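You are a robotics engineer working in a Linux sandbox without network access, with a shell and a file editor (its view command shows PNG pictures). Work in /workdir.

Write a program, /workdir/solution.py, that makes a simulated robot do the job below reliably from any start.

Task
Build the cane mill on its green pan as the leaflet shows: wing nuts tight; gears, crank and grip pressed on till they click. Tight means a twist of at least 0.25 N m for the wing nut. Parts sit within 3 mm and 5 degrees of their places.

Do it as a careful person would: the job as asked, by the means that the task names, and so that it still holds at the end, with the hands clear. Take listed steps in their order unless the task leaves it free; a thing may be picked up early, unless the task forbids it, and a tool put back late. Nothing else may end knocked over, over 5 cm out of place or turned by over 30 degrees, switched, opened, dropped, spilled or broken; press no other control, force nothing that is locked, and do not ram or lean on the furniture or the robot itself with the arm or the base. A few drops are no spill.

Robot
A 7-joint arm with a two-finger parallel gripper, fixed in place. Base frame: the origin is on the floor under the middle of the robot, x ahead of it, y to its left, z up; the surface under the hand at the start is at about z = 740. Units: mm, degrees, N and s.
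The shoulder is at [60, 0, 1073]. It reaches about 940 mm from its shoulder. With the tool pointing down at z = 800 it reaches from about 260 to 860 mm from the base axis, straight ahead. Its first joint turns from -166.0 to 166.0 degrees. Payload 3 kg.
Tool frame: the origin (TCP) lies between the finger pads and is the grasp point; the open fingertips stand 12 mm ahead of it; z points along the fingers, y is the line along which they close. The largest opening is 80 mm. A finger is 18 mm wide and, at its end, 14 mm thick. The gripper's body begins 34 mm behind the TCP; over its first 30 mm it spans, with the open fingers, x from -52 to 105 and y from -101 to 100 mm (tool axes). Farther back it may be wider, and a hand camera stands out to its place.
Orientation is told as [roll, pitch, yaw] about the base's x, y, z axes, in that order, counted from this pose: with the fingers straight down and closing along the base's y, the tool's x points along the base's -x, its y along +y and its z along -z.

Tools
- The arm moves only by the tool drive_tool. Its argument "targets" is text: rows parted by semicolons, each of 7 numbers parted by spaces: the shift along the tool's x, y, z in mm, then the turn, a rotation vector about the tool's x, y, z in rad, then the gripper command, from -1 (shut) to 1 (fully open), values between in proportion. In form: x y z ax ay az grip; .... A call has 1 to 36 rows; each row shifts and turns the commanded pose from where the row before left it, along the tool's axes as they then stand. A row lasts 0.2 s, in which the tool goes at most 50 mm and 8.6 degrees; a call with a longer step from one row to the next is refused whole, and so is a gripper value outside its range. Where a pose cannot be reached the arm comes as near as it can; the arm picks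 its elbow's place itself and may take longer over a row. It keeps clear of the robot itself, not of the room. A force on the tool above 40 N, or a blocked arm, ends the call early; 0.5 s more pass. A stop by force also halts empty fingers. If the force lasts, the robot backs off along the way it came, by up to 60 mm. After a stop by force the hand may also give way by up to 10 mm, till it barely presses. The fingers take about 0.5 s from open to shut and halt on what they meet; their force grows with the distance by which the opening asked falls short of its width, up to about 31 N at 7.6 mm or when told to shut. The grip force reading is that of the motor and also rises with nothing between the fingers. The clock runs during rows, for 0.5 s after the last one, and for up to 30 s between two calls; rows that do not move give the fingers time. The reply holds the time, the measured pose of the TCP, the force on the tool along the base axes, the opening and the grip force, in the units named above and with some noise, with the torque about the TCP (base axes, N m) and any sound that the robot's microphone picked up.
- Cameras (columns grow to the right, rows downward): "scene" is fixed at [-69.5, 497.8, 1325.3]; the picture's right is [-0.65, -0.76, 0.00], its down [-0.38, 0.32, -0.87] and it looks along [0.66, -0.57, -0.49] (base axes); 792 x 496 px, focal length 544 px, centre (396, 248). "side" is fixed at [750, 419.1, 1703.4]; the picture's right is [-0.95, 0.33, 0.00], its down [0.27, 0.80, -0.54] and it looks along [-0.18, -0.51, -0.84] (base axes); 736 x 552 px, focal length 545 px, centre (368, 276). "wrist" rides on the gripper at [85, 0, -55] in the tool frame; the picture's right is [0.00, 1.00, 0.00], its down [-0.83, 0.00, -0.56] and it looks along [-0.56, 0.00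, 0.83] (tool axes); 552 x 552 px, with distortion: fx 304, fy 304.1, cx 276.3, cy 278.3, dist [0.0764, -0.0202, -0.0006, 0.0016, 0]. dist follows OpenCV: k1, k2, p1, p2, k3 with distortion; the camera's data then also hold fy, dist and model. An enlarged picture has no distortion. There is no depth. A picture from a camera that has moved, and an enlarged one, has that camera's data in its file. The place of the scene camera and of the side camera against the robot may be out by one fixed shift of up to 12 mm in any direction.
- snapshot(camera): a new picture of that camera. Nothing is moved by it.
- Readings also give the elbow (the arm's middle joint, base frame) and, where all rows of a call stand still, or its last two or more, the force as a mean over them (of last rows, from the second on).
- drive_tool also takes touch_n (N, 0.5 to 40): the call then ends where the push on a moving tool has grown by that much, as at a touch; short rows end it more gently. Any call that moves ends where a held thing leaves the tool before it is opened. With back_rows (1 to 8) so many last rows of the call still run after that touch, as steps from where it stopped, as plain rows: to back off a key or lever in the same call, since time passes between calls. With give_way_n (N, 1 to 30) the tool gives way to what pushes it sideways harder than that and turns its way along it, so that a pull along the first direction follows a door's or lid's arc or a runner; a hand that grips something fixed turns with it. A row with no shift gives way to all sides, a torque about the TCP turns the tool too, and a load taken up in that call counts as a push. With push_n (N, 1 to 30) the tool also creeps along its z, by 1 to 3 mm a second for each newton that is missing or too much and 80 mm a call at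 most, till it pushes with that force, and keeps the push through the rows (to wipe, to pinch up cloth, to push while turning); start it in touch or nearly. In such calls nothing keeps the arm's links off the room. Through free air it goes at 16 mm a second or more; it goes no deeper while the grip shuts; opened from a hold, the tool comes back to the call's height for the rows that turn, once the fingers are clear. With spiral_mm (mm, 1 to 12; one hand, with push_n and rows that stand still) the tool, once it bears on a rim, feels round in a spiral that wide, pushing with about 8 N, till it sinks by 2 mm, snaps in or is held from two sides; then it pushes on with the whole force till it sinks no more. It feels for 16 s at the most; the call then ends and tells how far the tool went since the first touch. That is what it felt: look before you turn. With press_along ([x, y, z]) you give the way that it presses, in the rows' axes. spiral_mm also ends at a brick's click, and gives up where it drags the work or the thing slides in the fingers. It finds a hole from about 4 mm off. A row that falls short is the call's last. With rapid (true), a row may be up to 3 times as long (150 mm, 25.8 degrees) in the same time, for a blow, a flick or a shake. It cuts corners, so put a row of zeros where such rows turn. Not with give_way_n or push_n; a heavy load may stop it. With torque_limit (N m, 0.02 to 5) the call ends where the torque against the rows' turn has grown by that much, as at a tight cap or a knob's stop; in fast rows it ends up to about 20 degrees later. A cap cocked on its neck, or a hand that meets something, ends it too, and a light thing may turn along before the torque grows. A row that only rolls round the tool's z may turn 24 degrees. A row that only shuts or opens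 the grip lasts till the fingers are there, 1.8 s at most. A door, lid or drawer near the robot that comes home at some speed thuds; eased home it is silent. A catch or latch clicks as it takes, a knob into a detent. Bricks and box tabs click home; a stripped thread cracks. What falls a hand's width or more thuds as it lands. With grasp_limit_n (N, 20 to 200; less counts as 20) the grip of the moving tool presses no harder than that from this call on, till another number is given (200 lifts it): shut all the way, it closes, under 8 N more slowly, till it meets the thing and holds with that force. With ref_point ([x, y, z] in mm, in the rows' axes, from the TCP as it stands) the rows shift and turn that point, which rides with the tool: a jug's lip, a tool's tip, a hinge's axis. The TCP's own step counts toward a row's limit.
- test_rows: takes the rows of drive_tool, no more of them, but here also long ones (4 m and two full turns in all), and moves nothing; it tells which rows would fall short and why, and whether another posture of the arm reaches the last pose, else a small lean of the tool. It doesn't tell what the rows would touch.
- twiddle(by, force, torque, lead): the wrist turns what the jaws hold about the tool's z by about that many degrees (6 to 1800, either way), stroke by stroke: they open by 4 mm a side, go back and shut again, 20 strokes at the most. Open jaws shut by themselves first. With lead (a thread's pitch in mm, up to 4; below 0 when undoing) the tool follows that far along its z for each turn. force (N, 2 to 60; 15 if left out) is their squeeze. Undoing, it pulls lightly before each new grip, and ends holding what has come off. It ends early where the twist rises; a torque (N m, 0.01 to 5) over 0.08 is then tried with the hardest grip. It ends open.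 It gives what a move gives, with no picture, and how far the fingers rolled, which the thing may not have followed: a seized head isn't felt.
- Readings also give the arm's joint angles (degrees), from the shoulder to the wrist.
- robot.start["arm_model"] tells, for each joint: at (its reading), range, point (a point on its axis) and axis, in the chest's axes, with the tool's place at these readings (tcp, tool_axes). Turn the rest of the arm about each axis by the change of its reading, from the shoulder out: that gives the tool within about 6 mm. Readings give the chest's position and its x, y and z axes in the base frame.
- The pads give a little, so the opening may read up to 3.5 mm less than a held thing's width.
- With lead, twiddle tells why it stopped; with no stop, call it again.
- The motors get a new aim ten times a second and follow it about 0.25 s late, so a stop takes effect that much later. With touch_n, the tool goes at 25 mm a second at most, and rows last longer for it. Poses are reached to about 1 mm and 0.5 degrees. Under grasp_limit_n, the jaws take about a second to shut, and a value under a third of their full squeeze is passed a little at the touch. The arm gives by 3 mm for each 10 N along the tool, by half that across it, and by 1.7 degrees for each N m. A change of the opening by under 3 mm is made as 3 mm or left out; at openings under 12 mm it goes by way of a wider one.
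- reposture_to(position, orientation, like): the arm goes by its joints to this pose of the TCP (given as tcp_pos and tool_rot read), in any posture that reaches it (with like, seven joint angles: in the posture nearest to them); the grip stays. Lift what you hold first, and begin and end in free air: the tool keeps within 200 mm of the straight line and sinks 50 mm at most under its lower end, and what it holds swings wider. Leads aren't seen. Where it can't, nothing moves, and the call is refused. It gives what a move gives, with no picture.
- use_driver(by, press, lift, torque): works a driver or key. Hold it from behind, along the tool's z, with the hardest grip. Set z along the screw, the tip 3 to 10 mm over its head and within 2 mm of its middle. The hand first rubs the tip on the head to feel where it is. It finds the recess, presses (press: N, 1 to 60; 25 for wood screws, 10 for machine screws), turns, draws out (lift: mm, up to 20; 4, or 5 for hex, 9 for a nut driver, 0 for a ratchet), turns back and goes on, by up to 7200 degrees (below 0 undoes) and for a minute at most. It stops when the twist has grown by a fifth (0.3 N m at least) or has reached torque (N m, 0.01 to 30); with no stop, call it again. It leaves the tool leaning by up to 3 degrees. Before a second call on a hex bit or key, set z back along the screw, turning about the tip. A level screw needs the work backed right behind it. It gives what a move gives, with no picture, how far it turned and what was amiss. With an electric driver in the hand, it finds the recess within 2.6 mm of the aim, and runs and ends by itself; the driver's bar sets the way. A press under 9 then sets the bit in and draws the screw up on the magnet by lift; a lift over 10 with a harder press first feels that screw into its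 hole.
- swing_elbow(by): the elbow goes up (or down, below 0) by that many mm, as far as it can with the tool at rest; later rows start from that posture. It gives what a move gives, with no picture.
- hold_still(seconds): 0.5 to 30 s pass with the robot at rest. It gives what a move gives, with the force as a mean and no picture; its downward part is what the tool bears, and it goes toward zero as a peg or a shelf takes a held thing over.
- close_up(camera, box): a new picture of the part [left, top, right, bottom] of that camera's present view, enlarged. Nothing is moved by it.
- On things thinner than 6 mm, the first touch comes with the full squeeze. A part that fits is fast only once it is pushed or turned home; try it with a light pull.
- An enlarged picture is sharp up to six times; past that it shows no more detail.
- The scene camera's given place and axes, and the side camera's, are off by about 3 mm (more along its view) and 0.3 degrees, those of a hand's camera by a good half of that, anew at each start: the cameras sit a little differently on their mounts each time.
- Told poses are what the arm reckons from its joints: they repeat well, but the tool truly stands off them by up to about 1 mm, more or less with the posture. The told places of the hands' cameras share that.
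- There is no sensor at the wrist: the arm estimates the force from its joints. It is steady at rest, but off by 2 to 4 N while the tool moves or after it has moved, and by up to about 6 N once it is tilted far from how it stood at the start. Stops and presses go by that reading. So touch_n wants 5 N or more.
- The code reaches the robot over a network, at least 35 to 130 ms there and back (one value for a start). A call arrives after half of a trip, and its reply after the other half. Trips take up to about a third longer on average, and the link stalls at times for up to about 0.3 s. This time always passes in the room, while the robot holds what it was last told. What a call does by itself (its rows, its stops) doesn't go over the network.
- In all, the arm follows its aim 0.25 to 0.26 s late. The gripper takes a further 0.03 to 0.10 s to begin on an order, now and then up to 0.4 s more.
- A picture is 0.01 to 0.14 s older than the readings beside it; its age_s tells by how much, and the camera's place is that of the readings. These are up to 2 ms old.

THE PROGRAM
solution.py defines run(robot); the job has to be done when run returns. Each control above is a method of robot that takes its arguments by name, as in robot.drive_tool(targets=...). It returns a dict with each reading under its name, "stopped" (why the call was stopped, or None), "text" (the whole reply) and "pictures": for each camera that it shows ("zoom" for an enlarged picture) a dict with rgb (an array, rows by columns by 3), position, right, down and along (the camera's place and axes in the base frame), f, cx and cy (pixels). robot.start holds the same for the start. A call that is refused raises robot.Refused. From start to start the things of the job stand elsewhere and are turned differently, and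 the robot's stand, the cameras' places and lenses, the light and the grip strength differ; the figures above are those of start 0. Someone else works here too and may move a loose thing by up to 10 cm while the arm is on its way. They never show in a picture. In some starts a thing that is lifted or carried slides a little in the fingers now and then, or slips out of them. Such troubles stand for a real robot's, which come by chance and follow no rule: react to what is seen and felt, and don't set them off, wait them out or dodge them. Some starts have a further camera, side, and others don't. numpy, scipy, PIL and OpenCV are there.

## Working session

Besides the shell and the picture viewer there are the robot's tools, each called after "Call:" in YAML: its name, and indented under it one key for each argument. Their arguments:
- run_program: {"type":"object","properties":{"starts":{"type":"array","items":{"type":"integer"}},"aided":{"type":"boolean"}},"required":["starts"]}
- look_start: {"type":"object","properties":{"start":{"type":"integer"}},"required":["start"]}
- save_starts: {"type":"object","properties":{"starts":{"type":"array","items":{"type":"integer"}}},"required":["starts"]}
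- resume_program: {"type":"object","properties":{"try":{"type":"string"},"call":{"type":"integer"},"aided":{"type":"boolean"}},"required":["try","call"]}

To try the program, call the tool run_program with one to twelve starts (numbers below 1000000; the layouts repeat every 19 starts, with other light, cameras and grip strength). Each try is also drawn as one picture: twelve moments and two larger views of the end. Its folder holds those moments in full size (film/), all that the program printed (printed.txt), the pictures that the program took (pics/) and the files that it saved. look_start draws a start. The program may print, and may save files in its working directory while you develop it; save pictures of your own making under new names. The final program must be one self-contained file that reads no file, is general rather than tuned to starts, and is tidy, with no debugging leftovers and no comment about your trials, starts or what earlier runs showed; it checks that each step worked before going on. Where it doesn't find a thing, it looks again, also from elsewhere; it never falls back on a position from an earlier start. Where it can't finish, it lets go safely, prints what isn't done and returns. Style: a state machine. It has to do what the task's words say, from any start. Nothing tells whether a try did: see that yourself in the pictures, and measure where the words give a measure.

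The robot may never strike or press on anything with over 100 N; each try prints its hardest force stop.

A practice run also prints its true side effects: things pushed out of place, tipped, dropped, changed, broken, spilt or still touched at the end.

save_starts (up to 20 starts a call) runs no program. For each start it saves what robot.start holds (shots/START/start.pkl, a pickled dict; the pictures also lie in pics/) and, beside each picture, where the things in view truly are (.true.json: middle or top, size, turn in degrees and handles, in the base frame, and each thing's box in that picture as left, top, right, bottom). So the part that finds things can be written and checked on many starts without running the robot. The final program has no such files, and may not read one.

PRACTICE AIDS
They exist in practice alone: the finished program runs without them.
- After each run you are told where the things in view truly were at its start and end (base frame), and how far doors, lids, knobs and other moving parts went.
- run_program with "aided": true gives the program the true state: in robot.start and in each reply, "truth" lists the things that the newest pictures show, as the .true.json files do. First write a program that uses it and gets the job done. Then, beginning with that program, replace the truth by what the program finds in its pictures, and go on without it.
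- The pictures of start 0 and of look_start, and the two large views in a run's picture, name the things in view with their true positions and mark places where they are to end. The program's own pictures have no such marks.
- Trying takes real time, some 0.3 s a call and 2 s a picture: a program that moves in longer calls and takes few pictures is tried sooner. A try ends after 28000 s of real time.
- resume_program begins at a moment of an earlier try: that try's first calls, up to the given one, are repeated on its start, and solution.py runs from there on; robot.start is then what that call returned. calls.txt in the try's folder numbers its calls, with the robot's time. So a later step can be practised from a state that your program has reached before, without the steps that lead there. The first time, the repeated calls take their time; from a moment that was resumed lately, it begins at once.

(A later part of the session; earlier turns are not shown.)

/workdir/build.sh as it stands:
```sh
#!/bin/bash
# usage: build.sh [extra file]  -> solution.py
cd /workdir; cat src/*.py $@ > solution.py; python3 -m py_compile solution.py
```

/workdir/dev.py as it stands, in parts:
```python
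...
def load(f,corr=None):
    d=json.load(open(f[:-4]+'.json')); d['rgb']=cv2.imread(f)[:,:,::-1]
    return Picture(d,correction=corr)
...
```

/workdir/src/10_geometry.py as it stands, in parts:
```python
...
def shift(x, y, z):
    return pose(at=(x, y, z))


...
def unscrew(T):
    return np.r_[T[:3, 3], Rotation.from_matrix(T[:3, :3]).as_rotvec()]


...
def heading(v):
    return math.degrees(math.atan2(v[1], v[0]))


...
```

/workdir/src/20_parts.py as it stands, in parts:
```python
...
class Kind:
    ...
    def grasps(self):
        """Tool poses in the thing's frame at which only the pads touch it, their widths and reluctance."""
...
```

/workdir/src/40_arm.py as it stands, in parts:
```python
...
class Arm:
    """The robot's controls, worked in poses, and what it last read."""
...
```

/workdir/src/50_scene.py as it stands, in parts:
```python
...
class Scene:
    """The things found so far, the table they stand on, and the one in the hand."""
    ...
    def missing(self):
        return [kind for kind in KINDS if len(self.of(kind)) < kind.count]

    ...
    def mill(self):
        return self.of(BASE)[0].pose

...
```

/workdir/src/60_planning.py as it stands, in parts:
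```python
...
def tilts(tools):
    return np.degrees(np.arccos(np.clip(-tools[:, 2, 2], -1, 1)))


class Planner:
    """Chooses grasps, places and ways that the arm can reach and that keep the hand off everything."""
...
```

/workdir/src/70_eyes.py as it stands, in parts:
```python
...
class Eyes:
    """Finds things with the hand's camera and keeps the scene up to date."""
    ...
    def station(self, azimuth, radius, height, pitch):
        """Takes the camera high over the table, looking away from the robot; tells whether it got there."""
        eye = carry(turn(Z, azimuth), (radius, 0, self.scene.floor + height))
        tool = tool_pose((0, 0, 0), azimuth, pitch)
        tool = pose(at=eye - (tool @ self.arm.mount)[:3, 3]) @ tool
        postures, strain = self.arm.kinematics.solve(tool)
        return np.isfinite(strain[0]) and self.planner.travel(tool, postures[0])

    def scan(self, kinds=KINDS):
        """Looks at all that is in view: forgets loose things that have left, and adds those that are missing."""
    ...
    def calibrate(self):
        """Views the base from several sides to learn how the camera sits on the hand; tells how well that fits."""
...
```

```bash
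cd /workdir && cat src/60_planning.py src/70_eyes.py
```

```text
# ---------------------------------------------------------------- planning

STAND_OFF = 70.0
TRAVEL_ROOM = 25.0
REGRASP = 3.0

Move = collections.namedtuple("Move", "cost grasp width take_posture place place_posture")


def tilts(tools):
    return np.degrees(np.arccos(np.clip(-tools[:, 2, 2], -1, 1)))


class Planner:
    """Chooses grasps, places and ways that the arm can reach and that keep the hand off everything."""

    def __init__(self, arm, scene):
        self.arm, self.scene, self.kinematics = arm, scene, arm.kinematics

    def room(self, tools, postures, widths, play, skip):
        """Clearance of the arm and the hand's body, and of the fingers, at each tool pose."""
        low, high = tools[:, :3, 3].min(0), tools[:, :3, 3].max(0)
        points = self.scene.cloud(skip)
        points = points[np.all((points > low - 210) & (points < high + 210), 1)]
        body, fingers = hand_clearance(tools, widths, play, points)
        body_height, finger_height = hand_height(tools, widths + play)
        joints, axes, _ = self.kinematics.forward(postures)
        elbow, wrist, across = joints[:, 3], joints[:, 5], axes[:, 5]
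        balls = np.stack([wrist + t * (elbow - wrist) + s * across
                          for t, s in ((0, -60), (0, 60), (0.2, -55), (0.2, 55), (0.4, -30), (0.4, 30), (0.7, 0))]
                         + [tools[:, :3, 3] - d * tools[:, :3, 2] for d in (170, 235)], 1)
        links = balls[..., 2] - self.scene.floor
        coarse = self.scene.cloud(skip, False)
        if len(coarse):
            near = cKDTree(coarse).query(balls, distance_upper_bound=100)[0]
            links = np.minimum(links, near)
        body = np.minimum.reduce([body, body_height - self.scene.floor, links.min(1) - 60])
        return body, np.minimum(fingers, finger_height - self.scene.floor)

    def rate(self, tools, widths, skip, ways):
        """Cost and posture of gripping at each tool pose; ways are the straight moves made from there."""
        cost, postures = np.full(len(tools), np.inf), np.zeros((len(tools), 7))
        body, fingers = hand_height(tools, widths + 8)
        i = np.flatnonzero((body > self.scene.floor + 3) & (fingers > self.scene.floor + 0.7))
        if len(i):
            postures[i], cost[i] = self.kinematics.solve(tools[i])
        for way in ways:
            i = np.flatnonzero(np.isfinite(cost))
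            if len(i):
                cost[i] = np.maximum(cost[i], self.kinematics.follow(way(tools[i]), postures[i])[1])
        i = np.flatnonzero(np.isfinite(cost))
        if len(i):
            body, fingers = self.room(tools[i], postures[i], widths[i], 8, skip)
            cost[i] = np.where((body > 3) & (fingers > 0.7), 0.5 * cost[i] + np.maximum(0, 15 - body) / 8
                               + np.maximum(0, 6 - fingers) / 10, np.inf)
        return cost, postures

    def rate_places(self, thing, places, grasps, widths, lift, memory):
        """Cost and posture of holding the thing at each place (columns) with each grasp (rows)."""
        tools = (places[None] @ grasps[:, None]).reshape(-1, 4, 4)
        widths = np.repeat(widths, len(places))
        keys = [(np.round(t[:3] * (20, 20, 20, 1)).astype(int).tobytes(), w) for t, w in zip(tools, widths)]
        new = list({key: i for i, key in enumerate(keys) if key not in memory}.values())
        if new:
            ways = [lambda t: shift(0, 0, lift) @ t, lambda t: t @ shift(0, 0, -40)]
            memory.update(zip((keys[i] for i in new), zip(*self.rate(tools[new], widths[new], thing, ways))))
        cost, postures = zip(*(memory[key] for key in keys))
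        return np.reshape(cost, (len(grasps), -1)), np.reshape(postures, (len(grasps), -1, 7))

    @staticmethod
    def effort(kind, T, grasps, fussiness):
        """Reluctance to hold the thing at T with each grasp: for the hand's lean and the weight's leverage."""
        tools = T @ grasps
        lever = carry(T, kind.centre) - tools[:, :3, 3] - PAD_MIDDLE * tools[:, :3, 2]
        twist = kind.weight * np.abs(np.sum(np.cross(lever, Z) * tools[:, :3, 1], 1))
        cost = fussiness * (tilts(tools) / 45) ** 2 + twist / 80 + 3 * np.abs(tools[:, 2, 1])
        return np.where(tilts(tools) < 100, cost, np.inf)

    def best_move(self, thing, extra, settle, avoid, limit=np.inf):
        """The cheapest way to take the thing and put it somewhere.

        extra is the least further cost of each of its grasps; settle(indices) gives cost, place and posture.
        """
        grasps, widths, reluctance = thing.kind.grasps
        least = reluctance + self.effort(thing.kind, thing.pose, grasps, 0.8) + extra
        for grasp in avoid:
            least = least + 2 * np.exp(-np.linalg.norm((grasps - grasp)[:, :3] * (3, 3, 3, 0.1), axis=(1, 2)))
        body, fingers = hand_height(thing.pose @ grasps, widths + 8)
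        least[(body < self.scene.floor + 3) | (fingers < self.scene.floor + 0.7)] = np.inf
        order, best = np.argsort(least), None
        ways = [lambda t: shift(0, 0, 35) @ t, lambda t: t @ shift(0, 0, -STAND_OFF)]
        for first in range(0, len(order), 130):
            batch = order[first:first + 130]
            batch = batch[least[batch] + 0.3 < limit]
            if not len(batch):
                break
            take, postures = self.rate(thing.pose @ grasps[batch], widths[batch], thing, ways)
            usable = least[batch] + take < limit
            batch, take, postures = batch[usable], take[usable], postures[usable]
            if len(batch):
                put, places, afters = settle(batch)
                total = least[batch] + take + put
                i = total.argmin()
                if total[i] < limit:
                    limit = total[i]
                    best = Move(limit, grasps[batch[i]], widths[batch[i]], postures[i], places[i], afters[i])
        return best

    def step_effort(self, step, grasps):
        """Least cost of fitting the step's part with each grasp, before reach and room are counted."""
        efforts = []
        for flip in step.kind.flips:
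            T = self.scene.mill @ step.seat @ flip
            effort = self.effort(step.kind, T, grasps, step.fussiness)
            efforts.append(np.where(step.allows(T @ grasps, grasps), effort, np.inf))
        return np.min(efforts, 0)

    def settle_in_mill(self, thing, step, grasps, widths, memory):
        """For each grasp the cost, the place and the posture of the best way to fit the thing."""
        places = np.array([self.scene.mill @ step.seat @ spin @ flip for flip in step.kind.flips for spin in step.spins])
        cost, postures = self.rate_places(thing, raised(places, step.drop), grasps, widths,
                                          step.entry - step.drop + 30, memory)
        tools = places[None] @ grasps[:, None]
        cost += np.where(tools[..., 2, 2] > tools[..., 2, 2].min(1, keepdims=True) + 0.01, np.inf, 0)
        cost += step.posture_cost(postures)
        best, rows = cost.argmin(1), np.arange(len(grasps))
        return cost[rows, best], places[best], postures[rows, best]

    def rest_costs(self, step):
        """For each way in which the step's part can be laid down: which grasps do so, and the cost still to come."""
        kind = step.kind
        grasps, widths, reluctance = kind.grasps
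        efforts = []
        for rest in step.rests:
            body, fingers = hand_height(rest @ grasps, widths + 8)
            efforts.append(np.where((body > 0) & (fingers > 0.7), self.effort(kind, rest, grasps, 0.8), np.inf))
        efforts = np.array(efforts)
        onward = self.step_effort(step, grasps)
        for _ in range(3):
            to_come = (efforts + reluctance + onward).min(1) + REGRASP
            onward = np.minimum(onward, (efforts + to_come[:, None]).min(0))
        return efforts + to_come[:, None]

    def free_spots(self, thing, count=3):
        """Easily reached spots on the table with room around them."""
        scene = self.scene
        spots = np.array([(r * math.cos(a), r * math.sin(a), scene.floor) for r in range(360, 700, 30)
                          for a in np.radians(np.arange(-110, 111, 4))])
        edge = np.array([scene.on_table(p) for p in spots])
        points = scene.cloud(thing, False)
        room = cKDTree(points[:, :2]).query(spots[:, :2])[0] - thing.shape.radius
        cost = (np.maximum(0, 110 - room) / 20 + np.abs(np.linalg.norm(spots[:, :2], axis=1) - 470) / 150
                + np.linalg.norm(spots - thing.middle, axis=1) / 600 + np.maximum(0, 160 - edge) / 50)
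        cost[(room < 10) | (edge < 60 + thing.shape.radius)] = np.inf
        chosen = []
        while len(chosen) < count and np.isfinite(cost.min()):
            chosen.append(spots[cost.argmin()])
            cost[np.linalg.norm(spots - chosen[-1], axis=1) < 110] = np.inf
        return chosen

    def settle_on_table(self, thing, rests, costs, grasps, widths, spots, memory):
        """For each grasp the cost, the place and the posture of the best way to lay the thing down."""
        found = np.full(len(grasps), np.inf), np.zeros((len(grasps), 4, 4)), np.zeros((len(grasps), 7))
        for k, rest in enumerate(rests):
            rows = np.flatnonzero(costs.argmin(0) == k)[:12]
            places = np.array([pose(at=spot) @ turn(Z, yaw) @ rest for spot in spots for yaw in range(0, 360, 45)])
            if len(rows) and len(places):
                cost, postures = self.rate_places(thing, raised(places, 3), grasps[rows], widths[rows], 35, memory)
                cost += np.repeat(np.arange(len(spots)), 8) * 0.3
                best, index = cost.argmin(1), np.arange(len(rows))
                for column, values in zip(found, (cost[index, best], places[best], postures[index, best])):
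                    column[rows] = values
        return found

    def transfer(self, thing, step, avoid, direct=True):
        """The best next move for the thing, and whether it ends in the mill rather than on the table."""
        grasps, widths, _ = thing.kind.grasps
        memory = {}
        move = None
        if direct:
            move = self.best_move(thing, self.step_effort(step, grasps), lambda batch: self.settle_in_mill(
                thing, step, grasps[batch], widths[batch], memory), avoid)
        costs, spots = self.rest_costs(step), self.free_spots(thing)
        detour = self.best_move(thing, costs.min(0), lambda batch: self.settle_on_table(
            thing, step.rests, costs[:, batch], grasps[batch], widths[batch], spots, memory), avoid,
            move.cost if move else np.inf)
        return (detour, False) if detour else (move, True)

    # ---- ways through free air

    def way_room(self, postures):
        """By how much a way through these postures keeps the wanted room; near its ends less is wanted."""
        scene, track = self.scene, [postures[0][None]]
        for a, b in zip(postures[:-1], postures[1:]):
            count = int(np.abs((b - a) * (800, 700, 500, 500, 300, 300, 130)).sum() / 22) + 2
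            track.append(a + np.linspace(0, 1, count)[1:, None] * (b - a))
        track = np.vstack(track)
        tools = self.kinematics.forward(track)[2]
        room = np.minimum(*self.room(tools, track, np.full(len(tools), self.arm.opening), 0, None))
        if scene.held:
            shape, points = scene.held.shape, scene.cloud(None)
            for i, T in enumerate(tools @ scene.in_hand):
                near = points[np.linalg.norm(points - carry(T, shape.middle), axis=1) < shape.radius + 30]
                room[i] = min(room[i], shape.distance(carry(inverse(T), near)).min(initial=30),
                              carry(T, shape.corners)[:, 2].min() - scene.floor)
        wanted = np.full(len(tools), TRAVEL_ROOM)
        for end in (0, -1):
            away = np.linalg.norm(tools[:, :3, 3] - tools[end, :3, 3], axis=1)
            wanted = np.minimum(wanted, room[end] - 0.25 * abs(room[end]) - 1 + 0.12 * away)
        return (room - wanted).min()

    def lifted(self, tool, posture, level, inward):
        """The pose raised to the level and drawn toward the robot, farther if it is out of reach."""
        toward = unit(tool[:3, 3] * (-1, -1, 0))
        poses = np.array([pose(at=toward * (inward + more) + Z * max(0, level - tool[2, 3])) @ tool
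                          for more in (0, 30, 60, 120, 200)])
        postures, strain = self.kinematics.follow(poses, np.tile(posture, (len(poses), 1)))
        usable = np.flatnonzero(np.isfinite(strain))
        return [(poses[usable[0]], postures[usable[0]])] if len(usable) else []

    def route(self, goal, posture):
        """The stops of the lowest way to the goal that keeps clear, or of the clearest one."""
        here, tried = (self.arm.tool, self.arm.posture), []
        low, high = sorted((here[0][2, 3], goal[2, 3]))
        top = max(high, self.scene.floor + 200)
        for level, inward in [(low, 0), (low + 50, 0), (high, 0), (high + 50, 0), (top + 50, 0), (top + 110, 0),
                              (top + 110, 120), (top + 190, 0), (top + 260, 120)]:
            stops = [stop for end in (here, (goal, posture)) if level > end[0][2, 3] + 10 or inward
                     for stop in self.lifted(*end, level, inward)] + [(goal, posture)]
            margin = self.way_room([here[1]] + [q for _, q in stops])
            if margin >= 0:
                return stops
            tried.append((margin, stops))
        return max(tried, key=lambda way: way[0])[1]

    def travel(self, goal, posture):
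        """Moves through free air to the goal; tells whether it got there."""
        return all(self.arm.repose(*stop) for stop in self.route(goal, posture))

    def viewpoint(self, targets, distance, toward=-Z, unlike=(), skip=None):
        """A tool pose and posture from which the camera sees the targets, looking nearly toward a direction."""
        turns = np.array([tool_pose((0, 0, 0), yaw, pitch, roll) for yaw in range(0, 360, 30)
                          for pitch in (-20, -5, 10, 22, 34) for roll in (-22, 0, 22)])
        looks = (turns @ self.arm.mount)[:, :3, 2]
        tools = np.tile(turns, (3, 1, 1))
        further = np.repeat([0, 70, 150], len(turns))
        looks = np.tile(looks, (3, 1))
        eyes = targets.mean(0) - looks * (distance + further)[:, None]
        tools[:, :3, 3] = eyes - (tools @ self.arm.mount)[:, :3, 3]
        cost = np.degrees(np.arccos(np.clip(looks @ unit(toward), -1, 1))) / 20 + further / 70
        for look in unlike:
            cost += 4 * np.maximum(0, 1 - np.degrees(np.arccos(np.clip(looks @ look, -1, 1))) / 40)
        postures, strain = self.kinematics.solve(tools)
        cost += strain + np.abs(postures - self.arm.posture).max(1) / 2
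        order = [i for i in np.argsort(cost)[:60] if np.isfinite(cost[i])]
        if not order:
            return None
        room = np.minimum(*self.room(tools[order], postures[order], np.full(len(order), OPEN), 0, None))
        order = np.array(order)[room > TRAVEL_ROOM][:20]
        for i in order:
            hidden = np.zeros(len(targets), bool)
            for thing in self.scene.things:
                if thing is not skip:
                    back = inverse(thing.pose)
                    hidden |= thing.shape.hides(carry(back, targets), carry(back, eyes[i]))
            cost[i] += 6 * hidden.mean()
        best = min(order, key=lambda i: cost[i], default=None)
        return None if best is None else (tools[best], postures[best])


# ---------------------------------------------------------------- looking

FOUND = 0.45
LEANING = (1e3, 1e3, 15, 15, 15, 1e3)
IN_FINGERS = (4, 1, 4, 0.6, 6, 3)


class Eyes:
    """Finds things with the hand's camera and keeps the scene up to date."""

    def __init__(self, arm, scene, planner):
        self.arm, self.scene, self.planner = arm, scene, planner
        self.tint = None

    def sighting(self, picture, skip=None):
        self.tint = self.tint or table_tint(picture)
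        return Sighting(picture, self.tint, self.scene.in_the_way(picture, skip))

    def fit(self, shape, T, pictures, slack, reaches, skip=None, **more):
        return fit(shape, T, pictures, slack, reaches, lambda p: self.scene.in_the_way(p, skip), **more)

    def view(self, targets, distance, **wishes):
        """Takes the camera to where it sees the targets; tells whether it got there."""
        place = self.planner.viewpoint(np.reshape(targets, (-1, 3)), distance, **wishes)
        return place is not None and self.planner.travel(*place)

    def station(self, azimuth, radius, height, pitch):
        """Takes the camera high over the table, looking away from the robot; tells whether it got there."""
        eye = carry(turn(Z, azimuth), (radius, 0, self.scene.floor + height))
        tool = tool_pose((0, 0, 0), azimuth, pitch)
        tool = pose(at=eye - (tool @ self.arm.mount)[:3, 3]) @ tool
        postures, strain = self.arm.kinematics.solve(tool)
        return np.isfinite(strain[0]) and self.planner.travel(tool, postures[0])

    def scan(self, kinds=KINDS):
        """Looks at all that is in view: forgets loose things that have left, and adds those that are missing."""
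        scene, picture = self.scene, self.arm.photo()
        for thing in [t for t in scene.things if not t.fitted and t is not scene.held]:
            if self.has_left(thing, picture):
                scene.things.remove(thing)
        sighting = self.sighting(picture)
        outline = sighting.table_outline()
        if outline is None:
            return
        within = cv2.fillConvexPoly(np.zeros(picture.rgb.shape[:2], np.uint8), outline, 1) > 0
        corners = picture.ground(outline[:, 0], scene.floor)[:, None, :2].astype(np.float32)
        scene.table = cv2.convexHull(np.vstack([scene.table, corners[np.linalg.norm(corners[:, 0], axis=1) < 1300]]))
        for colour in (GREEN, RED, PALE, BRASS, GREY):
            tried = np.zeros_like(within)
            while wanted := [kind for kind in scene.missing() if kind.colour == colour and kind in kinds]:
                patches = sighting.patches(colour, within & ~tried)
                if not patches:
                    break
                thing = self.recognise(sighting, patches[0], wanted)
                if thing:
                    scene.things.append(thing)
                    sighting.cover(thing.shape, thing.pose)
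                else:
                    tried[patches[0][:, 1], patches[0][:, 0]] = True

    def has_left(self, thing, picture):
        """Whether the picture shows bare table where the thing was."""
        if thing.kind is LEAFLET or not picture.shows(picture.project(thing.middle), 30):
            return False
        sighting = self.sighting(picture, thing)
        inside = picture.silhouette(thing.shape, thing.pose, thing.kind.colour) > 0
        seen = inside & ~sighting.covered
        if seen.sum() < max(60, 0.5 * inside.sum()):
            return False
        if np.mean(sighting.labels[seen] == TABLE) < (0.6 if thing.kind.colour == GREY else 0.3):
            return False
        return self.fit(thing.shape, thing.pose, [picture], ON_TABLE, (5, 2.5), thing)[1] < 0.35

    def recognise(self, sighting, patch, kinds):
        """The thing, of one of the kinds, that a patch of colour belongs to."""
        scene, picture = self.scene, sighting.picture
        if np.linalg.norm(picture.ground(patch.mean(0), scene.floor + 30)[:2]) > 1150:
            return None
        guesses = [(kind, T) for kind in kinds for T in sighting.guesses(kind, patch, scene.floor)
                   if picture.shows(picture.project(carry(T, kind.shape.solids[0].corners.mean(0))), 12)]
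        if not guesses:
            return None
        close = self.arm.photo(np.vstack([carry(T, kind.shape.corners) for kind, T in guesses]))
        detail = self.sighting(close)
        found = []
        for kind, T in guesses:
            reach = max(5.0, kind.shape.radius / 12)
            slack = (1e3, 1e3, 5, 0.3, 0.3, 1e3) if kind is SLEEVE else ON_TABLE
            T, edges = self.fit(kind.shape, T, [close], slack, (reach, reach / 2, 2))
            found.append((edges + 0.5 * detail.match(kind, T), edges, kind, T))
        merit, edges, kind, T = max(found, key=lambda f: f[0])
        log("  recognise", [(f[2].name, round(f[0], 2), round(f[1], 2)) for f in sorted(found, key=lambda f: -f[0])[:3]], carry(T, kind.shape.middle).round())
        good = edges > (0.3 if kind is LEAFLET else FOUND) and merit > (0.5 if kind is LEAFLET else 0.75)
        return Thing(kind, T) if good else None

    def calibrate(self):
        """Views the base from several sides to learn how the camera sits on the hand; tells how well that fits."""
        base, pictures = self.scene.of(BASE)[0], []
        targets = carry(base.pose, [(x, y, 50) for x in (-70, 70) for y in (-70, 20)])
        for distance, toward in ((230, (0, 0.3, -1)), (260, (0.7, 0, -1)), (420, (0, 0.1, -1)),
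                                 (260, (-0.7, 0, -1)), (250, (0, 0.9, -1))):
            if self.view(targets, distance, toward=base.pose[:3, :3] @ toward, skip=base):
                pictures.append(self.arm.photo(carry(base.pose, [(x, y, z) for x in (-150, 150) for y, z in ((-95, 30), (20, 150))])))
        if len(pictures) < 3:
            return 0.0
        T, correction = base.pose, self.arm.correction
        prior = 1 / np.array([1e3, 1e3, 1e3, 0.002, 0.002, 1e3, 2, 2, 3, 0.005, 0.005, 0.005]) ** 2
        for reach in (5, 3, 2, 1.5, 1.5):
            traces = [Trace(p, BASE_EDGES, T, reach, self.scene.in_the_way(p, base), 800) for p in pictures]
            for width in reach * np.array([0.6, 0.4, 0.3]):
                H = np.diag(prior)
                g = prior * np.r_[0, 0, 0, np.cross(Z, T[:3, 2]), unscrew(correction)]
                for trace in traces:
                    error, weight = trace.misfit(T, width)
                    push, points, camera = trace.gradient(T), carry(T, trace.points), trace.picture.camera
                    J = np.hstack([push, np.cross(points - T[:3, 3], push), -push @ camera[:3, :3],
                                   -np.cross(points - camera[:3, 3], push) @ camera[:3, :3]])
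                    weight = weight * 60 / (len(weight) + 60)
                    H, g = H + J.T @ (J * weight[:, None]), g + J.T @ (error * weight)
                step = -np.linalg.solve(H, g)
                T, correction = about(T[:3, 3], screw(step[:6])) @ T, correction @ screw(step[6:])
                for picture in pictures:
                    picture.camera = picture.told @ correction
        base.pose, self.arm.correction = pose(turn(Z, heading(T[:, 0]))[:3, :3], T[:3, 3]), correction
        self.scene.floor = T[2, 3]
        return agreement(traces, T)

    def refresh(self, thing, reach=5.0, slack=ON_TABLE, more=()):
        """Fits the thing anew from where the camera is; gives the pose, how well it fits, and the picture."""
        picture = self.arm.photo(thing.corners)
        return (*self.fit(thing.shape, thing.pose, [picture, *more], slack, (reach, reach / 2, 1.2), thing), picture)

    def check_held(self, also=None):
        """Measures how the held thing sits in the fingers; gives how well it fits, and the picture."""
        scene, tool = self.scene, self.arm.tool
        thing = scene.held
        thing.pose = tool @ scene.in_hand
        picture = self.arm.photo(thing.corners if also is None else np.vstack([thing.corners, also]))
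        pads, best = carry(tool, (0, 0, PAD_MIDDLE)), (thing.pose, 0.0)
        for droop in (0, 8, -8, 18, -18, 30, -30, 45, -45, 60, -60, 75, -75):
            found = self.fit(thing.shape, about(pads, turn(tool[:3, 1], droop)) @ thing.pose, [picture], IN_FINGERS,
                             (5, 2.5, 1.2), thing, axes=tool[:3, :3])
            best = max(best, found, key=lambda f: f[1])
            if best[1] > 0.62:
                break
        if best[1] > 0.35:
            thing.pose = best[0]
            scene.in_hand = inverse(tool) @ thing.pose
        return best[1], picture
```

```bash
cd /workdir && cat dev.py mont.py /tmp/c.py && python3 - <<'E'
import pickle
t,_=pickle.load(open('runs/008_start0/out.pkl','rb'))
for x in t: print(x)
E
ls runs runs/008_start0 | head -50
```

```text
"""dev helpers: load src modules into one namespace, draw overlays"""
import glob,json,pickle,sys,time
exec(compile(''.join(open(f).read() for f in sorted(glob.glob('/workdir/src/*.py'))),'solution_src','exec'))
from mont import mont
np.set_printoptions(precision=2,suppress=True,linewidth=180)
def load(f,corr=None):
    d=json.load(open(f[:-4]+'.json')); d['rgb']=cv2.imread(f)[:,:,::-1]
    return Picture(d,correction=corr)
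def overlay(p,items,hiders=(),im=None,s=1):
    if im is None: im=cv2.resize(p.rgb[:,:,::-1].copy(),None,fx=s,fy=s,interpolation=cv2.INTER_CUBIC)
    for shape,T in items:
        t=Trace(p,shape,T,1.5,hiders,most=2000)
        if not len(t.index): continue
        e,w=t.misfit(T,0.8)
        for q,ww in zip(t.pixels,w):
            q=(q+.5)*s-.5
            cv2.circle(im,(int(q[0]*8),int(q[1]*8)),8,(0,255,0) if ww>.4 else (255,0,255),-1,cv2.LINE_AA,3)
    return im
def paramfit(build,params,free,obs,iters=(3,2,1.5,1,1),fixcam=False,corr=np.eye(4),slack=None):
    """obs: list of [pictures, T]; fits shape params, poses and camera correction"""
    params=dict(params); obs=[list(o) for o in obs]; n=len(free); N=n+6+6*len(obs)
    T0=[o[1] for o in obs]
    for reach in iters:
        shape=build(**params); ds=[]
        for k in free:
            s2=build(**{**params,k:params[k]+1e-3})
            ds.append((s2.points-shape.points)/1e-3 if s2.points.shape==shape.points.shape else 0*shape.points)
            if s2.points.shape!=shape.points.shape: print('topology',k)
        H=np.eye(N)*1e-2; g=np.zeros(N)
        for i,(pics,T) in enumerate(obs):
            o=n+6+6*i
            if slack is not None:
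                w=1/(np.array(slack)*np.repeat([1,np.pi/180],3))**2; H[o:o+6,o:o+6]+=np.diag(w)
                g[o:o+6]+=w*np.r_[T[:3,3]-T0[i][:3,3],unscrew(T@inverse(T0[i]))[3:]]
            for p in pics:
                p.camera=p.told@corr
                t=Trace(p,shape,T,reach,most=1500)
                if not len(t.index): continue
                e,w=t.misfit(T,reach*.4); push=t.gradient(T); W=carry(T,t.points)
                J=np.zeros((len(e),N))
                for j,d in enumerate(ds): J[:,j]=np.sum(push*(d[t.index]@T[:3,:3].T),1)
                if not fixcam: J[:,n:n+3]=-push@p.camera[:3,:3]; J[:,n+3:n+6]=-np.cross(W-p.eye,push)@p.camera[:3,:3]
                J[:,o:o+3]=push; J[:,o+3:o+6]=np.cross(W-T[:3,3],push)
                H+=J.T@(J*w[:,None]); g+=J.T@(e*w)
        x=-np.linalg.solve(H,g)
        for j,k in enumerate(free): params[k]+=x[j]
        corr=corr@screw(x[n:n+6])
        for i,ob in enumerate(obs): ob[1]=about(ob[1][:3,3],screw(x[n+6+6*i:n+12+6*i]))@ob[1]
    for pics,T in obs:
        for p in pics: p.camera=p.told@corr
    return params,obs,corr
import cv2,sys,glob,numpy as np
def mont(files,cols=4,size=400,out='tmp/a.png',gain=1.0):
    ims=[]
    for f in files:
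        im=cv2.imread(f) if isinstance(f,str) else f
        h,w=im.shape[:2]; s=size/max(h,w)
        im=cv2.resize(im,(int(round(w*s)),int(round(h*s))),interpolation=cv2.INTER_AREA if s<1 else cv2.INTER_CUBIC)
        im=np.clip(im*gain,0,255).astype(np.uint8)
        if isinstance(f,str): cv2.putText(im,f.split('/')[-1][:-4],(4,16),0,.5,(0,0,255),1)
        ims.append(im)
    H=max(i.shape[0] for i in ims); W=max(i.shape[1] for i in ims)
    ims=[cv2.copyMakeBorder(i,0,H-i.shape[0],0,W-i.shape[1],0) for i in ims]
    while len(ims)%cols: ims.append(np.zeros_like(ims[0]))
    cv2.imwrite(out,np.vstack([np.hstack(ims[k:k+cols]) for k in range(0,len(ims),cols)]))
if __name__=='__main__':
    mont(sys.argv[3:],int(sys.argv[1]),int(sys.argv[2]))
import sys; sys.path.insert(0,'/workdir')
from dev import *
NAMES={'side roller':SIDE_ROLLER,'drive roller':DRIVE_ROLLER,'spacer sleeve':SLEEVE,'mill bridge':BRIDGE,'juice strainer':STRAINER,'wing nut':NUT,'brass gear':BRASS_GEAR,'steel gear':STEEL_GEAR,'mill crank':CRANK,'crank grip':GRIP,'peg board':BOARD,'roller rack':RACK}
def data(n): return pickle.load(open(f'runs/00{8 if n<10 else 9}_start{n}/out.pkl','rb'))
STARTS=[n for n in range(19) if n!=5]
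def truthfit(t,p):
    k=NAMES[t['name']]; c=t['centre']; lying=t['tilt']>45
    rests=[k.rests[0]] if not lying else (k.rests[1:3] if k is CRANK else [k.rests[1]])
    yaws=[t['yaw']] if not lying else [t['yaw']+a for a in (0,90,180,270)]
    if not lying and k.fold==11: yaws=[t['yaw']+a for a in (0,8,16,24)]
    z=748 if k is SLEEVE else 740
    if lying and k is not CRANK: yaws=range(0,360,20)
    return max((fit(k.shape,shift(c[0],c[1],z)@turn(Z,y)@R,[p],ON_TABLE,(5,3,1.5)) for R in rests for y in yaws),key=lambda a:a[1])
def chroma(rgb):
    f=cv2.GaussianBlur(rgb.astype(np.float32),(0,0),1.2)+4
    l=np.log(f); return np.dstack([l[...,0]-l[...,1],l[...,2]-l[...,1],l[...,1]])
if __name__=='__main__':
  res={}; S={}
  for n in STARTS:
    truth,out=data(n)
    w=[o for o in out if o[0]=='wide'][2]; c=chroma(w[1]['rgb']); tint=np.median(c[70:230,100:450].reshape(-1,3),0)
    line=[]
    for tag,z,tool,t in out:
        if tag!='zoom': continue
        p=Picture(z); T,sc=truthfit(t,p); k=NAMES[t['name']]; res[n,t['name'],tuple(t['centre'])]=(T,sc)
        line.append('%s %.2f'%(k.name[:8],sc))
        if sc<.55: continue
        c=chroma(p.rgb)-tint
        m=cv2.erode(p.silhouette(k.shape,T,k.colour),np.ones((7,7),np.uint8))>0
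        S.setdefault(k.name,[]).append(c[m][::37])
        m2=cv2.dilate(p.silhouette(k.shape,T),np.ones((61,61),np.uint8))-cv2.dilate(p.silhouette(k.shape,T),np.ones((11,11),np.uint8))>0
        S.setdefault('table',[]).append(c[m2][::301])
    print(n,tint,min(line,key=lambda s:s[-4:]),np.round(np.mean([float(s[-4:]) for s in line]),2))
  pickle.dump((res,S),open('tmp/col.pkl','wb'))
  ims=[]
  for name,v in S.items():
    v=np.vstack(v); H,_,_=np.histogram2d(v[:,1],v[:,0],bins=(150,150),range=((-2,1),(-1.5,1.5)))
    im=cv2.applyColorMap((255*(H/H.max())**.35).astype(np.uint8),cv2.COLORMAP_INFERNO); im=cv2.resize(im,(450,450),interpolation=cv2.INTER_NEAREST)
    for g in np.arange(-2,1.6,.5):
        cv2.line(im,(int((g+1.5)*150),0),(int((g+1.5)*150),450),(90,90,90) if g else (0,200,0),1); cv2.line(im,(0,int((g+2)*150)),(450,int((g+2)*150)),(90,90,90) if g else (0,200,0),1)
    cv2.putText(im,name,(5,20),0,.7,(255,255,255),2); ims.append(im)
    print(name,np.percentile(v,[10,50,90],axis=0).T.round(2).tolist())
  mont(ims,5,380)
{'name': 'side roller', 'centre': [791.0, 204.0, 810.0], 'size': [54.0, 54.0, 140.0], 'yaw': -142.0, 'tilt': 0, 'foot_top_z': [740.0, 880.0]}
{'name': 'side roller', 'centre': [760.0, -29.0, 810.0], 'size': [54.0, 54.0, 140.0], 'yaw': -33.0, 'tilt': 0, 'foot_top_z': [740.0, 880.0]}
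{'name': 'drive roller', 'centre': [717.0, 63.0, 822.0], 'size': [54.0, 54.0, 165.0], 'yaw': 119.0, 'tilt': 0, 'foot_top_z': [740.0, 905.0]}
{'name': 'spacer sleeve', 'centre': [606.0, 293.0, 796.0], 'size': [22.0, 22.0, 96.0], 'yaw': -78.0, 'tilt': 0, 'foot_top_z': [748.0, 844.0]}
{'name': 'spacer sleeve', 'centre': [622.0, 215.0, 796.0], 'size': [22.0, 22.0, 96.0], 'yaw': -78.0, 'tilt': 0, 'foot_top_z': [748.0, 844.0]}
{'name': 'mill bridge', 'centre': [701.0, -474.0, 750.0], 'size': [300.0, 46.0, 20.0], 'yaw': -97.0, 'tilt': 0, 'foot_top_z': [740.0, 760.0]}
{'name': 'juice strainer', 'centre': [443.0, 120.0, 756.0], 'size': [42.0, 42.0, 32.0], 'yaw': -113.0, 'tilt': 0, 'foot_top_z': [740.0, 772.0]}
{'name': 'wing nut', 'centre': [404.0, 269.0, 751.0], 'size': [48.0, 20.0, 23.0], 'yaw': -48.0, 'tilt': 0, 'foot_top_z': [740.0, 763.0]}
{'name': 'wing nut', 'centre': [464.0, -109.0, 751.0], 'size': [48.0, 20.0, 23.0], 'yaw': -134.0, 'tilt': 0, 'foot_top_z': [740.0, 763.0]}
{'name': 'brass gear', 'centre': [420.0, -386.0, 754.0], 'size': [63.0, 63.0, 28.0], 'yaw': -168.0, 'tilt': 0, 'foot_top_z': [740.0, 768.0]}
{'name': 'steel gear', 'centre': [412.0, -490.0, 752.0], 'size': [63.0, 63.0, 25.0], 'yaw': 95.0, 'tilt': 0, 'foot_top_z': [740.0, 765.0]}
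{'name': 'steel gear', 'centre': [558.0, -641.0, 752.0], 'size': [63.0, 63.0, 25.0], 'yaw': -70.0, 'tilt': 0, 'foot_top_z': [740.0, 765.0]}
{'name': 'mill crank', 'centre': [480.0, -239.0, 752.0], 'size': [137.0, 30.0, 42.0], 'yaw': 108.0, 'tilt': 90, 'foot_top_z': [734.0, 771.0]}
{'name': 'crank grip', 'centre': [596.0, -458.0, 754.0], 'size': [30.0, 30.0, 58.0], 'yaw': -101.0, 'tilt': 88, 'foot_top_z': [738.0, 770.0]}
{'name': 'peg board', 'centre': [614.0, 254.0, 754.0], 'size': [120.0, 40.0, 28.0], 'yaw': -78.0, 'tilt': 0, 'foot_top_z': [740.0, 768.0]}
runs:
002_start11
003_start11
004_start15
005_start0
006_start0
007_start9
008_start0
008_start1
008_start2
008_start3
008_start4
008_start6
008_start7
008_start8
008_start9
009_start10
009_start11
009_start12
009_start13
009_start14
009_start15
009_start16
009_start17
009_start18

runs/008_start0:
calls.txt
film
film.png
out.pkl
pics
printed.txt
solution.py
```

View /workdir/start0/pics/000_side.png

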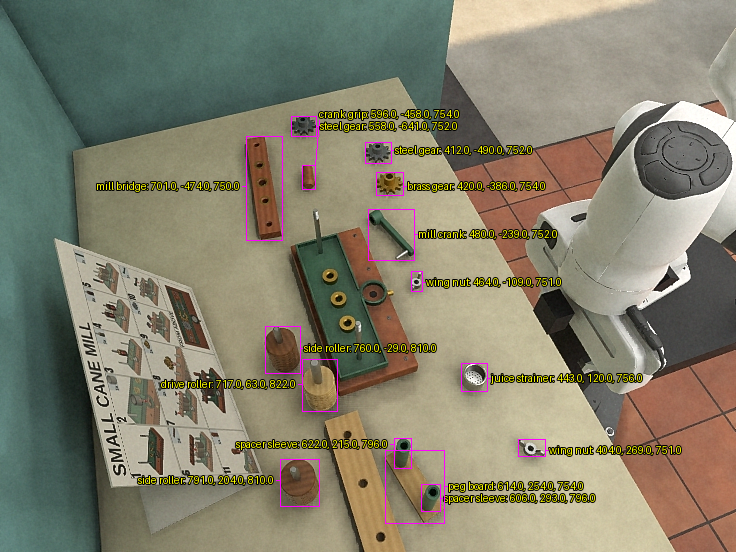

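```bash
cd /workdir && cat > src/55_steps.py <<'E'


# ---------------------------------------------------------------- the leaflet's steps

class Step:
    """One part and its place in the mill.

    entry is the height above the seat at which the part first meets what takes it, and drop the
    height at which it is let go; fussiness tells how much a leaning hand matters.
    """

    def __init__(self, kind, at, entry, fastening=None, drop=0.0, fussiness=1.0, aside=0.0):
        self.kind, self.seat, self.entry, self.fastening = kind, shift(*at), entry, fastening
        self.drop, self.fussiness, self.aside = drop, fussiness, aside
        self.spins = kind.spins
        self.rests = kind.rests[1:] if kind in (DRIVE_ROLLER, SIDE_ROLLER) else kind.rests[:3]
        self.tries = 0

    def allows(self, tools, grasps):
        """Which tool poses will do: a nut is turned about the tool's own axis, with its wings beside the fingers."""
        if self.fastening == "thread":
            return (tilts(tools) < 1) & (np.abs(grasps[:, 0, 1]) < 0.1)
        return tilts(tools) < 95

    def posture_cost(self, postures):
        """A nut wants room for half a turn of the wrist."""
        if self.fastening == "thread":
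            return np.where(postures[..., 6] < math.radians(-20), 0, 2)
        return 0


def leaflet_steps():
    sides = (-1, 1)
    return ([Step(STRAINER, (0, RING_Y, 30), 12), Step(DRIVE_ROLLER, (0, 0, 41), 13)]
            + [Step(SIDE_ROLLER, (side * BUSHING_X, 0, 41), 13, aside=side * 8) for side in sides]
            + [Step(SLEEVE, (side * STUD_X, 0, 40), 136, drop=10) for side in sides]
            + [Step(BRIDGE, (0, 0, 136), 70, fussiness=2)]
            + [Step(NUT, (side * STUD_X, 0, 156), 20, "thread") for side in sides]
            + [Step(BRASS_GEAR, (0, 0, 156.5), 50, "press", fussiness=3)]
            + [Step(STEEL_GEAR, (side * BUSHING_X, 0, 156.5), 25, "press", fussiness=3) for side in sides]
            + [Step(CRANK, (0, 0, 184.5), 21.5, "press", fussiness=3),
               Step(GRIP, (PIN_X, 0, 196), 30, "press", fussiness=3)])
E
mkdir -p exp && cat > exp/devlog.py <<'E'


import pickle as _pickle, time as _time
np.set_printoptions(precision=1, suppress=True, linewidth=200)
_DEV = {"calls": 0, "clock": 0.0, "truth": None}


def log(*args):
    with open("log.txt", "a") as f:
        print("[%d %.0fs]" % (_DEV["calls"], _DEV["clock"]), *[round(float(a), 2) if isinstance(a, (float, np.floating)) else a for a in args], file=f)


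class Counted:
    def __init__(self, robot):
        self._robot, self.start, self.Refused = robot, robot.start, robot.Refused

    def __getattr__(self, name):
        def call(**kw):
            _DEV["calls"] += 1
            try:
                r = getattr(self._robot, name)(**kw)
            except self.Refused as e:
                log("REFUSED", name, str(e)[:200])
                raise
            _DEV["clock"] = r.get("clock", _DEV["clock"])
            _DEV["truth"] = r.get("truth", _DEV["truth"])
            with open("replies.txt", "a") as f:
                print("==", _DEV["calls"], name, {k: v for k, v in kw.items() if k != "targets"}, len(kw.get("targets", "").split(";")), "\n", r["text"], file=f)
            return r
        return call
E
cat > exp/e3.py <<'E'


def run(robot):
    robot = Counted(robot)
    arm, scene = Arm(robot), Scene()
    planner = Planner(arm, scene); eyes = Eyes(arm, scene, planner)
    t0 = _time.process_time()
    for azimuth in (0, -44, 44, -88, 88):
        if eyes.station(azimuth, 380, 470, 12):
            eyes.scan([BASE])
        if scene.of(BASE): break
    ahead = heading(scene.mill[:, 1])
    log("ahead", ahead)
    for azimuth in (0, -22, -44, 22, 44):
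        log("station", azimuth, eyes.station(ahead + azimuth, 380, 470, 12))
        eyes.scan()
    log("missing", [k.name for k in scene.missing()])
    log("calibrated", eyes.calibrate(), unscrew(arm.correction) * (1, 1, 1, 573, 573, 573), scene.floor)
    log("cpu", _time.process_time() - t0)
    _pickle.dump(([(t.kind.name, t.pose) for t in scene.things], scene.table, scene.floor, arm.correction), open("scene.pkl", "wb"))
E
./build.sh exp/devlog.py exp/e3.py && echo ok
```

```text
ok
```

Call:
run_program:
  starts: [0]

```text
start 0: the program ran to its end; ended at 45 s after 61 calls; force stops 0; side effects: none; picture: runs/010_start0/film.png
truly, at the start (base frame, mm): side roller middle [791.0, 204.0, 810.0], turned -142.0 degrees; side roller middle [760.0, -29.0, 810.0], turned -33.0 degrees; drive roller middle [717.0, 63.0, 822.0], turned 119.0 degrees; spacer sleeve middle [606.0, 293.0, 796.0], turned -78.0 degrees; spacer sleeve middle [622.0, 215.0, 796.0], turned -78.0 degrees; mill bridge middle [701.0, -474.0, 750.0], turned -97.0 degrees; juice strainer middle [443.0, 120.0, 756.0], turned -113.0 degrees; wing nut middle [404.0, 269.0, 751.0], turned -48.0 degrees; wing nut middle [464.0, -109.0, 751.0], turned -134.0 degrees; brass gear middle [420.0, -386.0, 754.0], turned -168.0 degrees; steel gear middle [412.0, -490.0, 752.0], turned 95.0 degrees; steel gear middle [558.0, -641.0, 752.0], turned -70.0 degrees; mill crank middle [480.0, -239.0, 752.0], turned 108.0 degrees; crank grip middle [596.0, -458.0, 754.0], turned -101.0 degrees; peg board middle [614.0, 254.0, 754.0], turned -78.0 degrees
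truly, at the end (base frame, mm): side roller middle [791.0, 204.0, 810.0], turned -142.0 degrees; side roller middle [760.0, -29.0, 810.0], turned -33.0 degrees; drive roller middle [717.0, 63.0, 822.0], turned 119.0 degrees; spacer sleeve middle [606.0, 293.0, 796.0], turned -78.0 degrees; spacer sleeve middle [622.0, 215.0, 796.0], turned -78.0 degrees; mill bridge middle [701.0, -474.0, 750.0], turned -97.0 degrees; juice strainer middle [443.0, 120.0, 756.0], turned -113.0 degrees; wing nut middle [404.0, 269.0, 751.0], turned -48.0 degrees; wing nut middle [464.0, -109.0, 751.0], turned -134.0 degrees; brass gear middle [420.0, -386.0, 754.0], turned -168.0 degrees; steel gear middle [412.0, -490.0, 752.0], turned 95.0 degrees; steel gear middle [558.0, -641.0, 752.0], turned -70.0 degrees; mill crank middle [480.0, -239.0, 752.0], turned 108.0 degrees; crank grip middle [596.0, -458.0, 754.0], turned -101.0 degrees; peg board middle [614.0, 254.0, 754.0], turned -78.0 degrees; roller rack middle [695.0, 230.0, 749.0], turned -90.0 degrees
```

```bash
cd /workdir && cat runs/010_start0/log.txt; ls runs/010_start0/pics | head -100 | tr '\n' ' '; head -c 1500 runs/010_start0/replies.txt
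```

```text
[3 2s]   recognise [('base', 1.06, 0.63), ('base', 0.85, 0.45)] [ 611. -101.  828.]
[3 2s] ahead -0.08
[4 3s] station 0 True
[6 3s]   recognise [('crank', 0.95, 0.46), ('crank', 0.67, 0.35), ('crank', 0.6, 0.3)] [ 479. -241.  753.]
[7 3s]   recognise [('sleeve', 1.33, 0.86), ('sleeve', 0.88, 0.42), ('sleeve', 0.88, 0.42)] [608. 296. 794.]
[8 3s]   recognise [('sleeve', 1.32, 0.86), ('sleeve', 0.76, 0.34), ('sleeve', 0.76, 0.34)] [624. 217. 794.]
[9 3s]   recognise [('side roller', 1.06, 0.64), ('side roller', 0.71, 0.27), ('side roller', 0.66, 0.23)] [762. -30. 810.]
[10 3s]   recognise [('side roller', 1.04, 0.59), ('side roller', 0.76, 0.29), ('side roller', 0.71, 0.25)] [793. 205. 810.]
[11 3s]   recognise [('bridge', 0.97, 0.54), ('bridge', 0.84, 0.4), ('grip', 0.67, 0.33)] [ 713. -380.  750.]
[12 3s]   recognise [('roller rack', 1.32, 0.84), ('peg board', 0.75, 0.38), ('drive roller', 0.67, 0.24)] [696. 230. 750.]
[13 3s]   recognise [('drive roller', 1.17, 0.75), ('drive roller', 0.73, 0.31), ('drive roller', 0.71, 0.3)] [719.  63. 823.]
[14 3s]   recognise [('peg board', 1.33, 0.86)] [615. 255. 754.]
[15 3s]   recognise [('strainer', 1.19, 0.81), ('strainer', 1.17, 0.8), ('wing nut', 0.79, 0.47)] [443. 121. 756.]
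[16 3s]   recognise [('wing nut', 1.17, 0.8), ('wing nut', 1.17, 0.8), ('wing nut', 0.85, 0.54)] [404. 269. 751.]
[17 3s]   recognise [('wing nut', 1.19, 0.81), ('wing nut', 1.19, 0.8), ('wing nut', 0.65, 0.35)] [ 464. -110.  751.]
[18 3s]   recognise [('steel gear', 0.45, 0.15), ('steel gear', 0.44, 0.15), ('steel gear', 0.4, 0.12)] [254. -57. 771.]
[19 3s]   recognise [('steel gear', 0.16, 0.16), ('steel gear', 0.14, 0.14), ('steel gear', 0.13, 0.13)] [ 537. -233.  771.]
[20 3s]   recognise [('steel gear', 0.13, 0.13), ('steel gear', 0.12, 0.12), ('steel gear', 0.09, 0.09)] [536.  36. 771.]
[21 3s]   recognise [('steel gear', 0.14, 0.14), ('steel gear', 0.13, 0.13), ('steel gear', 0.13, 0.13)] [ 675. -401.  761.]
[22 3s]   recognise [('steel gear', 0.3, 0.3), ('steel gear', 0.29, 0.29), ('steel gear', 0.28, 0.28)] [766. 191. 761.]
[23 3s]   recognise [('steel gear', 0.67, 0.67), ('steel gear', 0.47, 0.47), ('steel gear', 0.34, 0.34)] [640. 313. 771.]
[24 3s]   recognise [('steel gear', 0.16, 0.16), ('steel gear', 0.15, 0.15), ('steel gear', 0.14, 0.14)] [ 693. -333.  771.]
[25 14s] station -22 True
[27 14s]   recognise [('leaflet', 0.91, 0.64), ('grip', 0.66, 0.29), ('grip', 0.64, 0.27)] [960. -26. 876.]
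[28 14s]   recognise [('grip', 1.36, 0.87), ('grip', 0.86, 0.39), ('grip', 0.5, 0.24)] [ 597. -460.  754.]
[29 14s]   recognise [('brass gear', 1.28, 0.79), ('brass gear', 0.97, 0.53), ('brass gear', 0.67, 0.28)] [ 421. -388.  754.]
[30 14s]   recognise [('steel gear', 1.16, 0.72), ('steel gear', 1.15, 0.71), ('steel gear', 0.98, 0.55)] [ 413. -492.  753.]
[31 14s]   recognise [('steel gear', 0.47, 0.15), ('steel gear', 0.46, 0.15), ('steel gear', 0.46, 0.13)] [251. -33. 771.]
[32 14s]   recognise [('steel gear', 0.56, 0.29), ('steel gear', 0.52, 0.26), ('steel gear', 0.47, 0.22)] [ 546. -615.  761.]
[33 14s]   recognise [('steel gear', 0.18, 0.18), ('steel gear', 0.14, 0.14), ('steel gear', 0.13, 0.13)] [534.  12. 761.]
[34 14s]   recognise [('steel gear', 0.17, 0.08), ('steel gear', 0.15, 0.05), ('steel gear', 0.15, 0.06)] [ 884. -713.  761.]
[35 14s]   recognise [('steel gear', 0.21, 0.13), ('steel gear', 0.2, 0.11), ('steel gear', 0.2, 0.12)] [ 538. -642.  771.]
[36 14s]   recognise [('steel gear', 0.29, 0.29), ('steel gear', 0.28, 0.28), ('steel gear', 0.28, 0.28)] [ 890. -178.  761.]
[37 14s]   recognise [('steel gear', 0.32, 0.32), ('steel gear', 0.17, 0.17), ('steel gear', 0.16, 0.16)] [ 948. -241.  771.]
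[38 14s]   recognise [('steel gear', 0.3, 0.3), ('steel gear', 0.29, 0.29), ('steel gear', 0.28, 0.28)] [ 684. -188.  761.]
[39 14s]   recognise [('steel gear', 0.22, 0.22), ('steel gear', 0.17, 0.17), ('steel gear', 0.13, 0.13)] [ 688. -374.  761.]
[40 14s]   recognise [('steel gear', 0.3, 0.3), ('steel gear', 0.26, 0.26), ('steel gear', 0.23, 0.23)] [685. -39. 761.]
[41 14s]   recognise [('steel gear', 0.57, 0.57), ('steel gear', 0.55, 0.55), ('steel gear', 0.28, 0.28)] [768. -11. 771.]
[42 14s]   recognise [('steel gear', 0.17, 0.06), ('steel gear', 0.16, 0.05), ('steel gear', 0.16, 0.05)] [1095. -301.  761.]
[43 14s]   recognise [('steel gear', 0.16, 0.05), ('steel gear', 0.16, 0.04), ('steel gear', 0.16, 0.05)] [1090. -407.  761.]
[44 24s] station -44 True
[46 24s]   recognise [('steel gear', 0.45, 0.13), ('steel gear', 0.45, 0.12), ('steel gear', 0.45, 0.13)] [ 138. -224.  761.]
[47 24s]   recognise [('steel gear', 0.76, 0.47), ('steel gear', 0.63, 0.37), ('steel gear', 0.56, 0.26)] [ 550. -631.  752.]
[48 28s] station 22 True
[50 30s] station 44 True
[51 30s] missing []
[61 44s] calibrated 0.75 [-0.4 -1.5  2.1  0.8  0.5  0.1] 739.54
[61 44s] cpu 17.69
000_scene.json 000_scene.png 000_side.json 000_side.png 000_wrist.json 000_wrist.png 002_zoom.json 002_zoom.png 003_zoom.json 003_zoom.png 005_zoom.json 005_zoom.png 006_zoom.json 006_zoom.png 007_zoom.json 007_zoom.png 008_zoom.json 008_zoom.png 009_zoom.json 009_zoom.png 010_zoom.json 010_zoom.png 011_zoom.json 011_zoom.png 013_zoom.json 013_zoom.png 014_zoom.json 014_zoom.png 015_zoom.json 015_zoom.png 016_zoom.json 016_zoom.png 017_zoom.json 017_zoom.png 018_zoom.json 018_zoom.png 019_zoom.json 019_zoom.png 020_zoom.json 020_zoom.png 021_zoom.json 021_zoom.png 023_zoom.json 023_zoom.png 024_zoom.json 024_zoom.png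 025_zoom.json 025_zoom.png 026_zoom.json 026_zoom.png 028_zoom.json 028_zoom.png 029_zoom.json 029_zoom.png 030_zoom.json 030_zoom.png 031_zoom.json 031_zoom.png 032_zoom.json 032_zoom.png 033_zoom.json 033_zoom.png 035_zoom.json 035_zoom.png 036_zoom.json 036_zoom.png 037_zoom.json 037_zoom.png 038_zoom.json 038_zoom.png 039_zoom.json 039_zoom.png 040_zoom.json 040_zoom.png 041_zoom.json 041_zoom.png 042_zoom.json 042_zoom.png 043_zoom.json 043_zoom.png 044_zoom.json 044_zoom.png 045_zoom.json 045_zoom.png 046_zoom.json 046_zoom.png 049_zoom.json 049_zoom.png 050_zoom.json 050_zoom.png 051_zoom.json 051_zoom.png 053_zoom.json 053_zoom.png 056_zoom.json 056_zoom.png 058_zoom.json 058_zoom.png 061_zoom.json 061_zoom.png == 1 reposture_to {'position': [451.88339240407925, 0.49999999999999994, 1137.928452934038], 'orientation': [0.0, 12.000000000000018, 0.0], 'like': [0.06357908771787023, -22.03487876787097, -0.000800621801831671, 129.70073791058974, 0.01264148918131097, 84.33606464586781, 0.06939841211697041]} 1 
 clock: 1.8
tcp_pos: [452.2, 0.3, 1137.9]
tool_rot: [0.1, 11.9, -0.2]
contact_force: [-1.1, 0.3, 0.9]
ft_torque: [0.11, 0.0, 0.07]
grip_width: 79.9
grip_force: 0.0
joint angles: [0.1, -22.0, -0.1, 129.7, 0.1, 84.2, 0.2]
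elbow: [17.9, -0.0, 1397.2]
chest position: [0.0, 0.0, 1072.8]
chest axes: [[1.0, -0.0001, 0.0], [0.0001, 1.0, 0.0], [0.0, 0.0, 1.0]]
== 2 close_up {'camera': 'wrist', 'box': [0, 0, 552, 552]} 1 
 1.05 times; it has an f, cx and cy of its own
== 3 close_up {'camera': 'wrist', 'box': [52, 172, 351, 471]} 1 
 1.89 times; it has an f, cx and cy of its own
== 4 reposture_to {'position': [451.88364866612653, -0.1356422051137363, 1137.928452934038], 'orientation': [0.0, 12.000000000000004, -0.0805951267819944], 'like': [-0.028322481931053762, -22.034884045218778, -0.0006779170848522683, 129.70074233757677, 0.010348220022104223, 84.33606808667406, 0.058667195996916714]} 1 
 clock: 2.9
tcp_pos: [451.5, -0.2, 1138.1]
tool_rot: [0.0, 11.9, -0.2]
contact_force: [-0.2, 0.8, 0.5]
ft_torque: [0.11, 0.09, 0.09]
grip_width: 79.9
grip_force: 0.0
joint angles: [0.1, -22.2, -0.1, 129.8, 0.0, 84.2, 0.2]
elbow: [16.9, 0.3, 1396.9]
chest position: [0.0, 0.0, 1072.8]
chest axes: [[1.0, 0.0,
```

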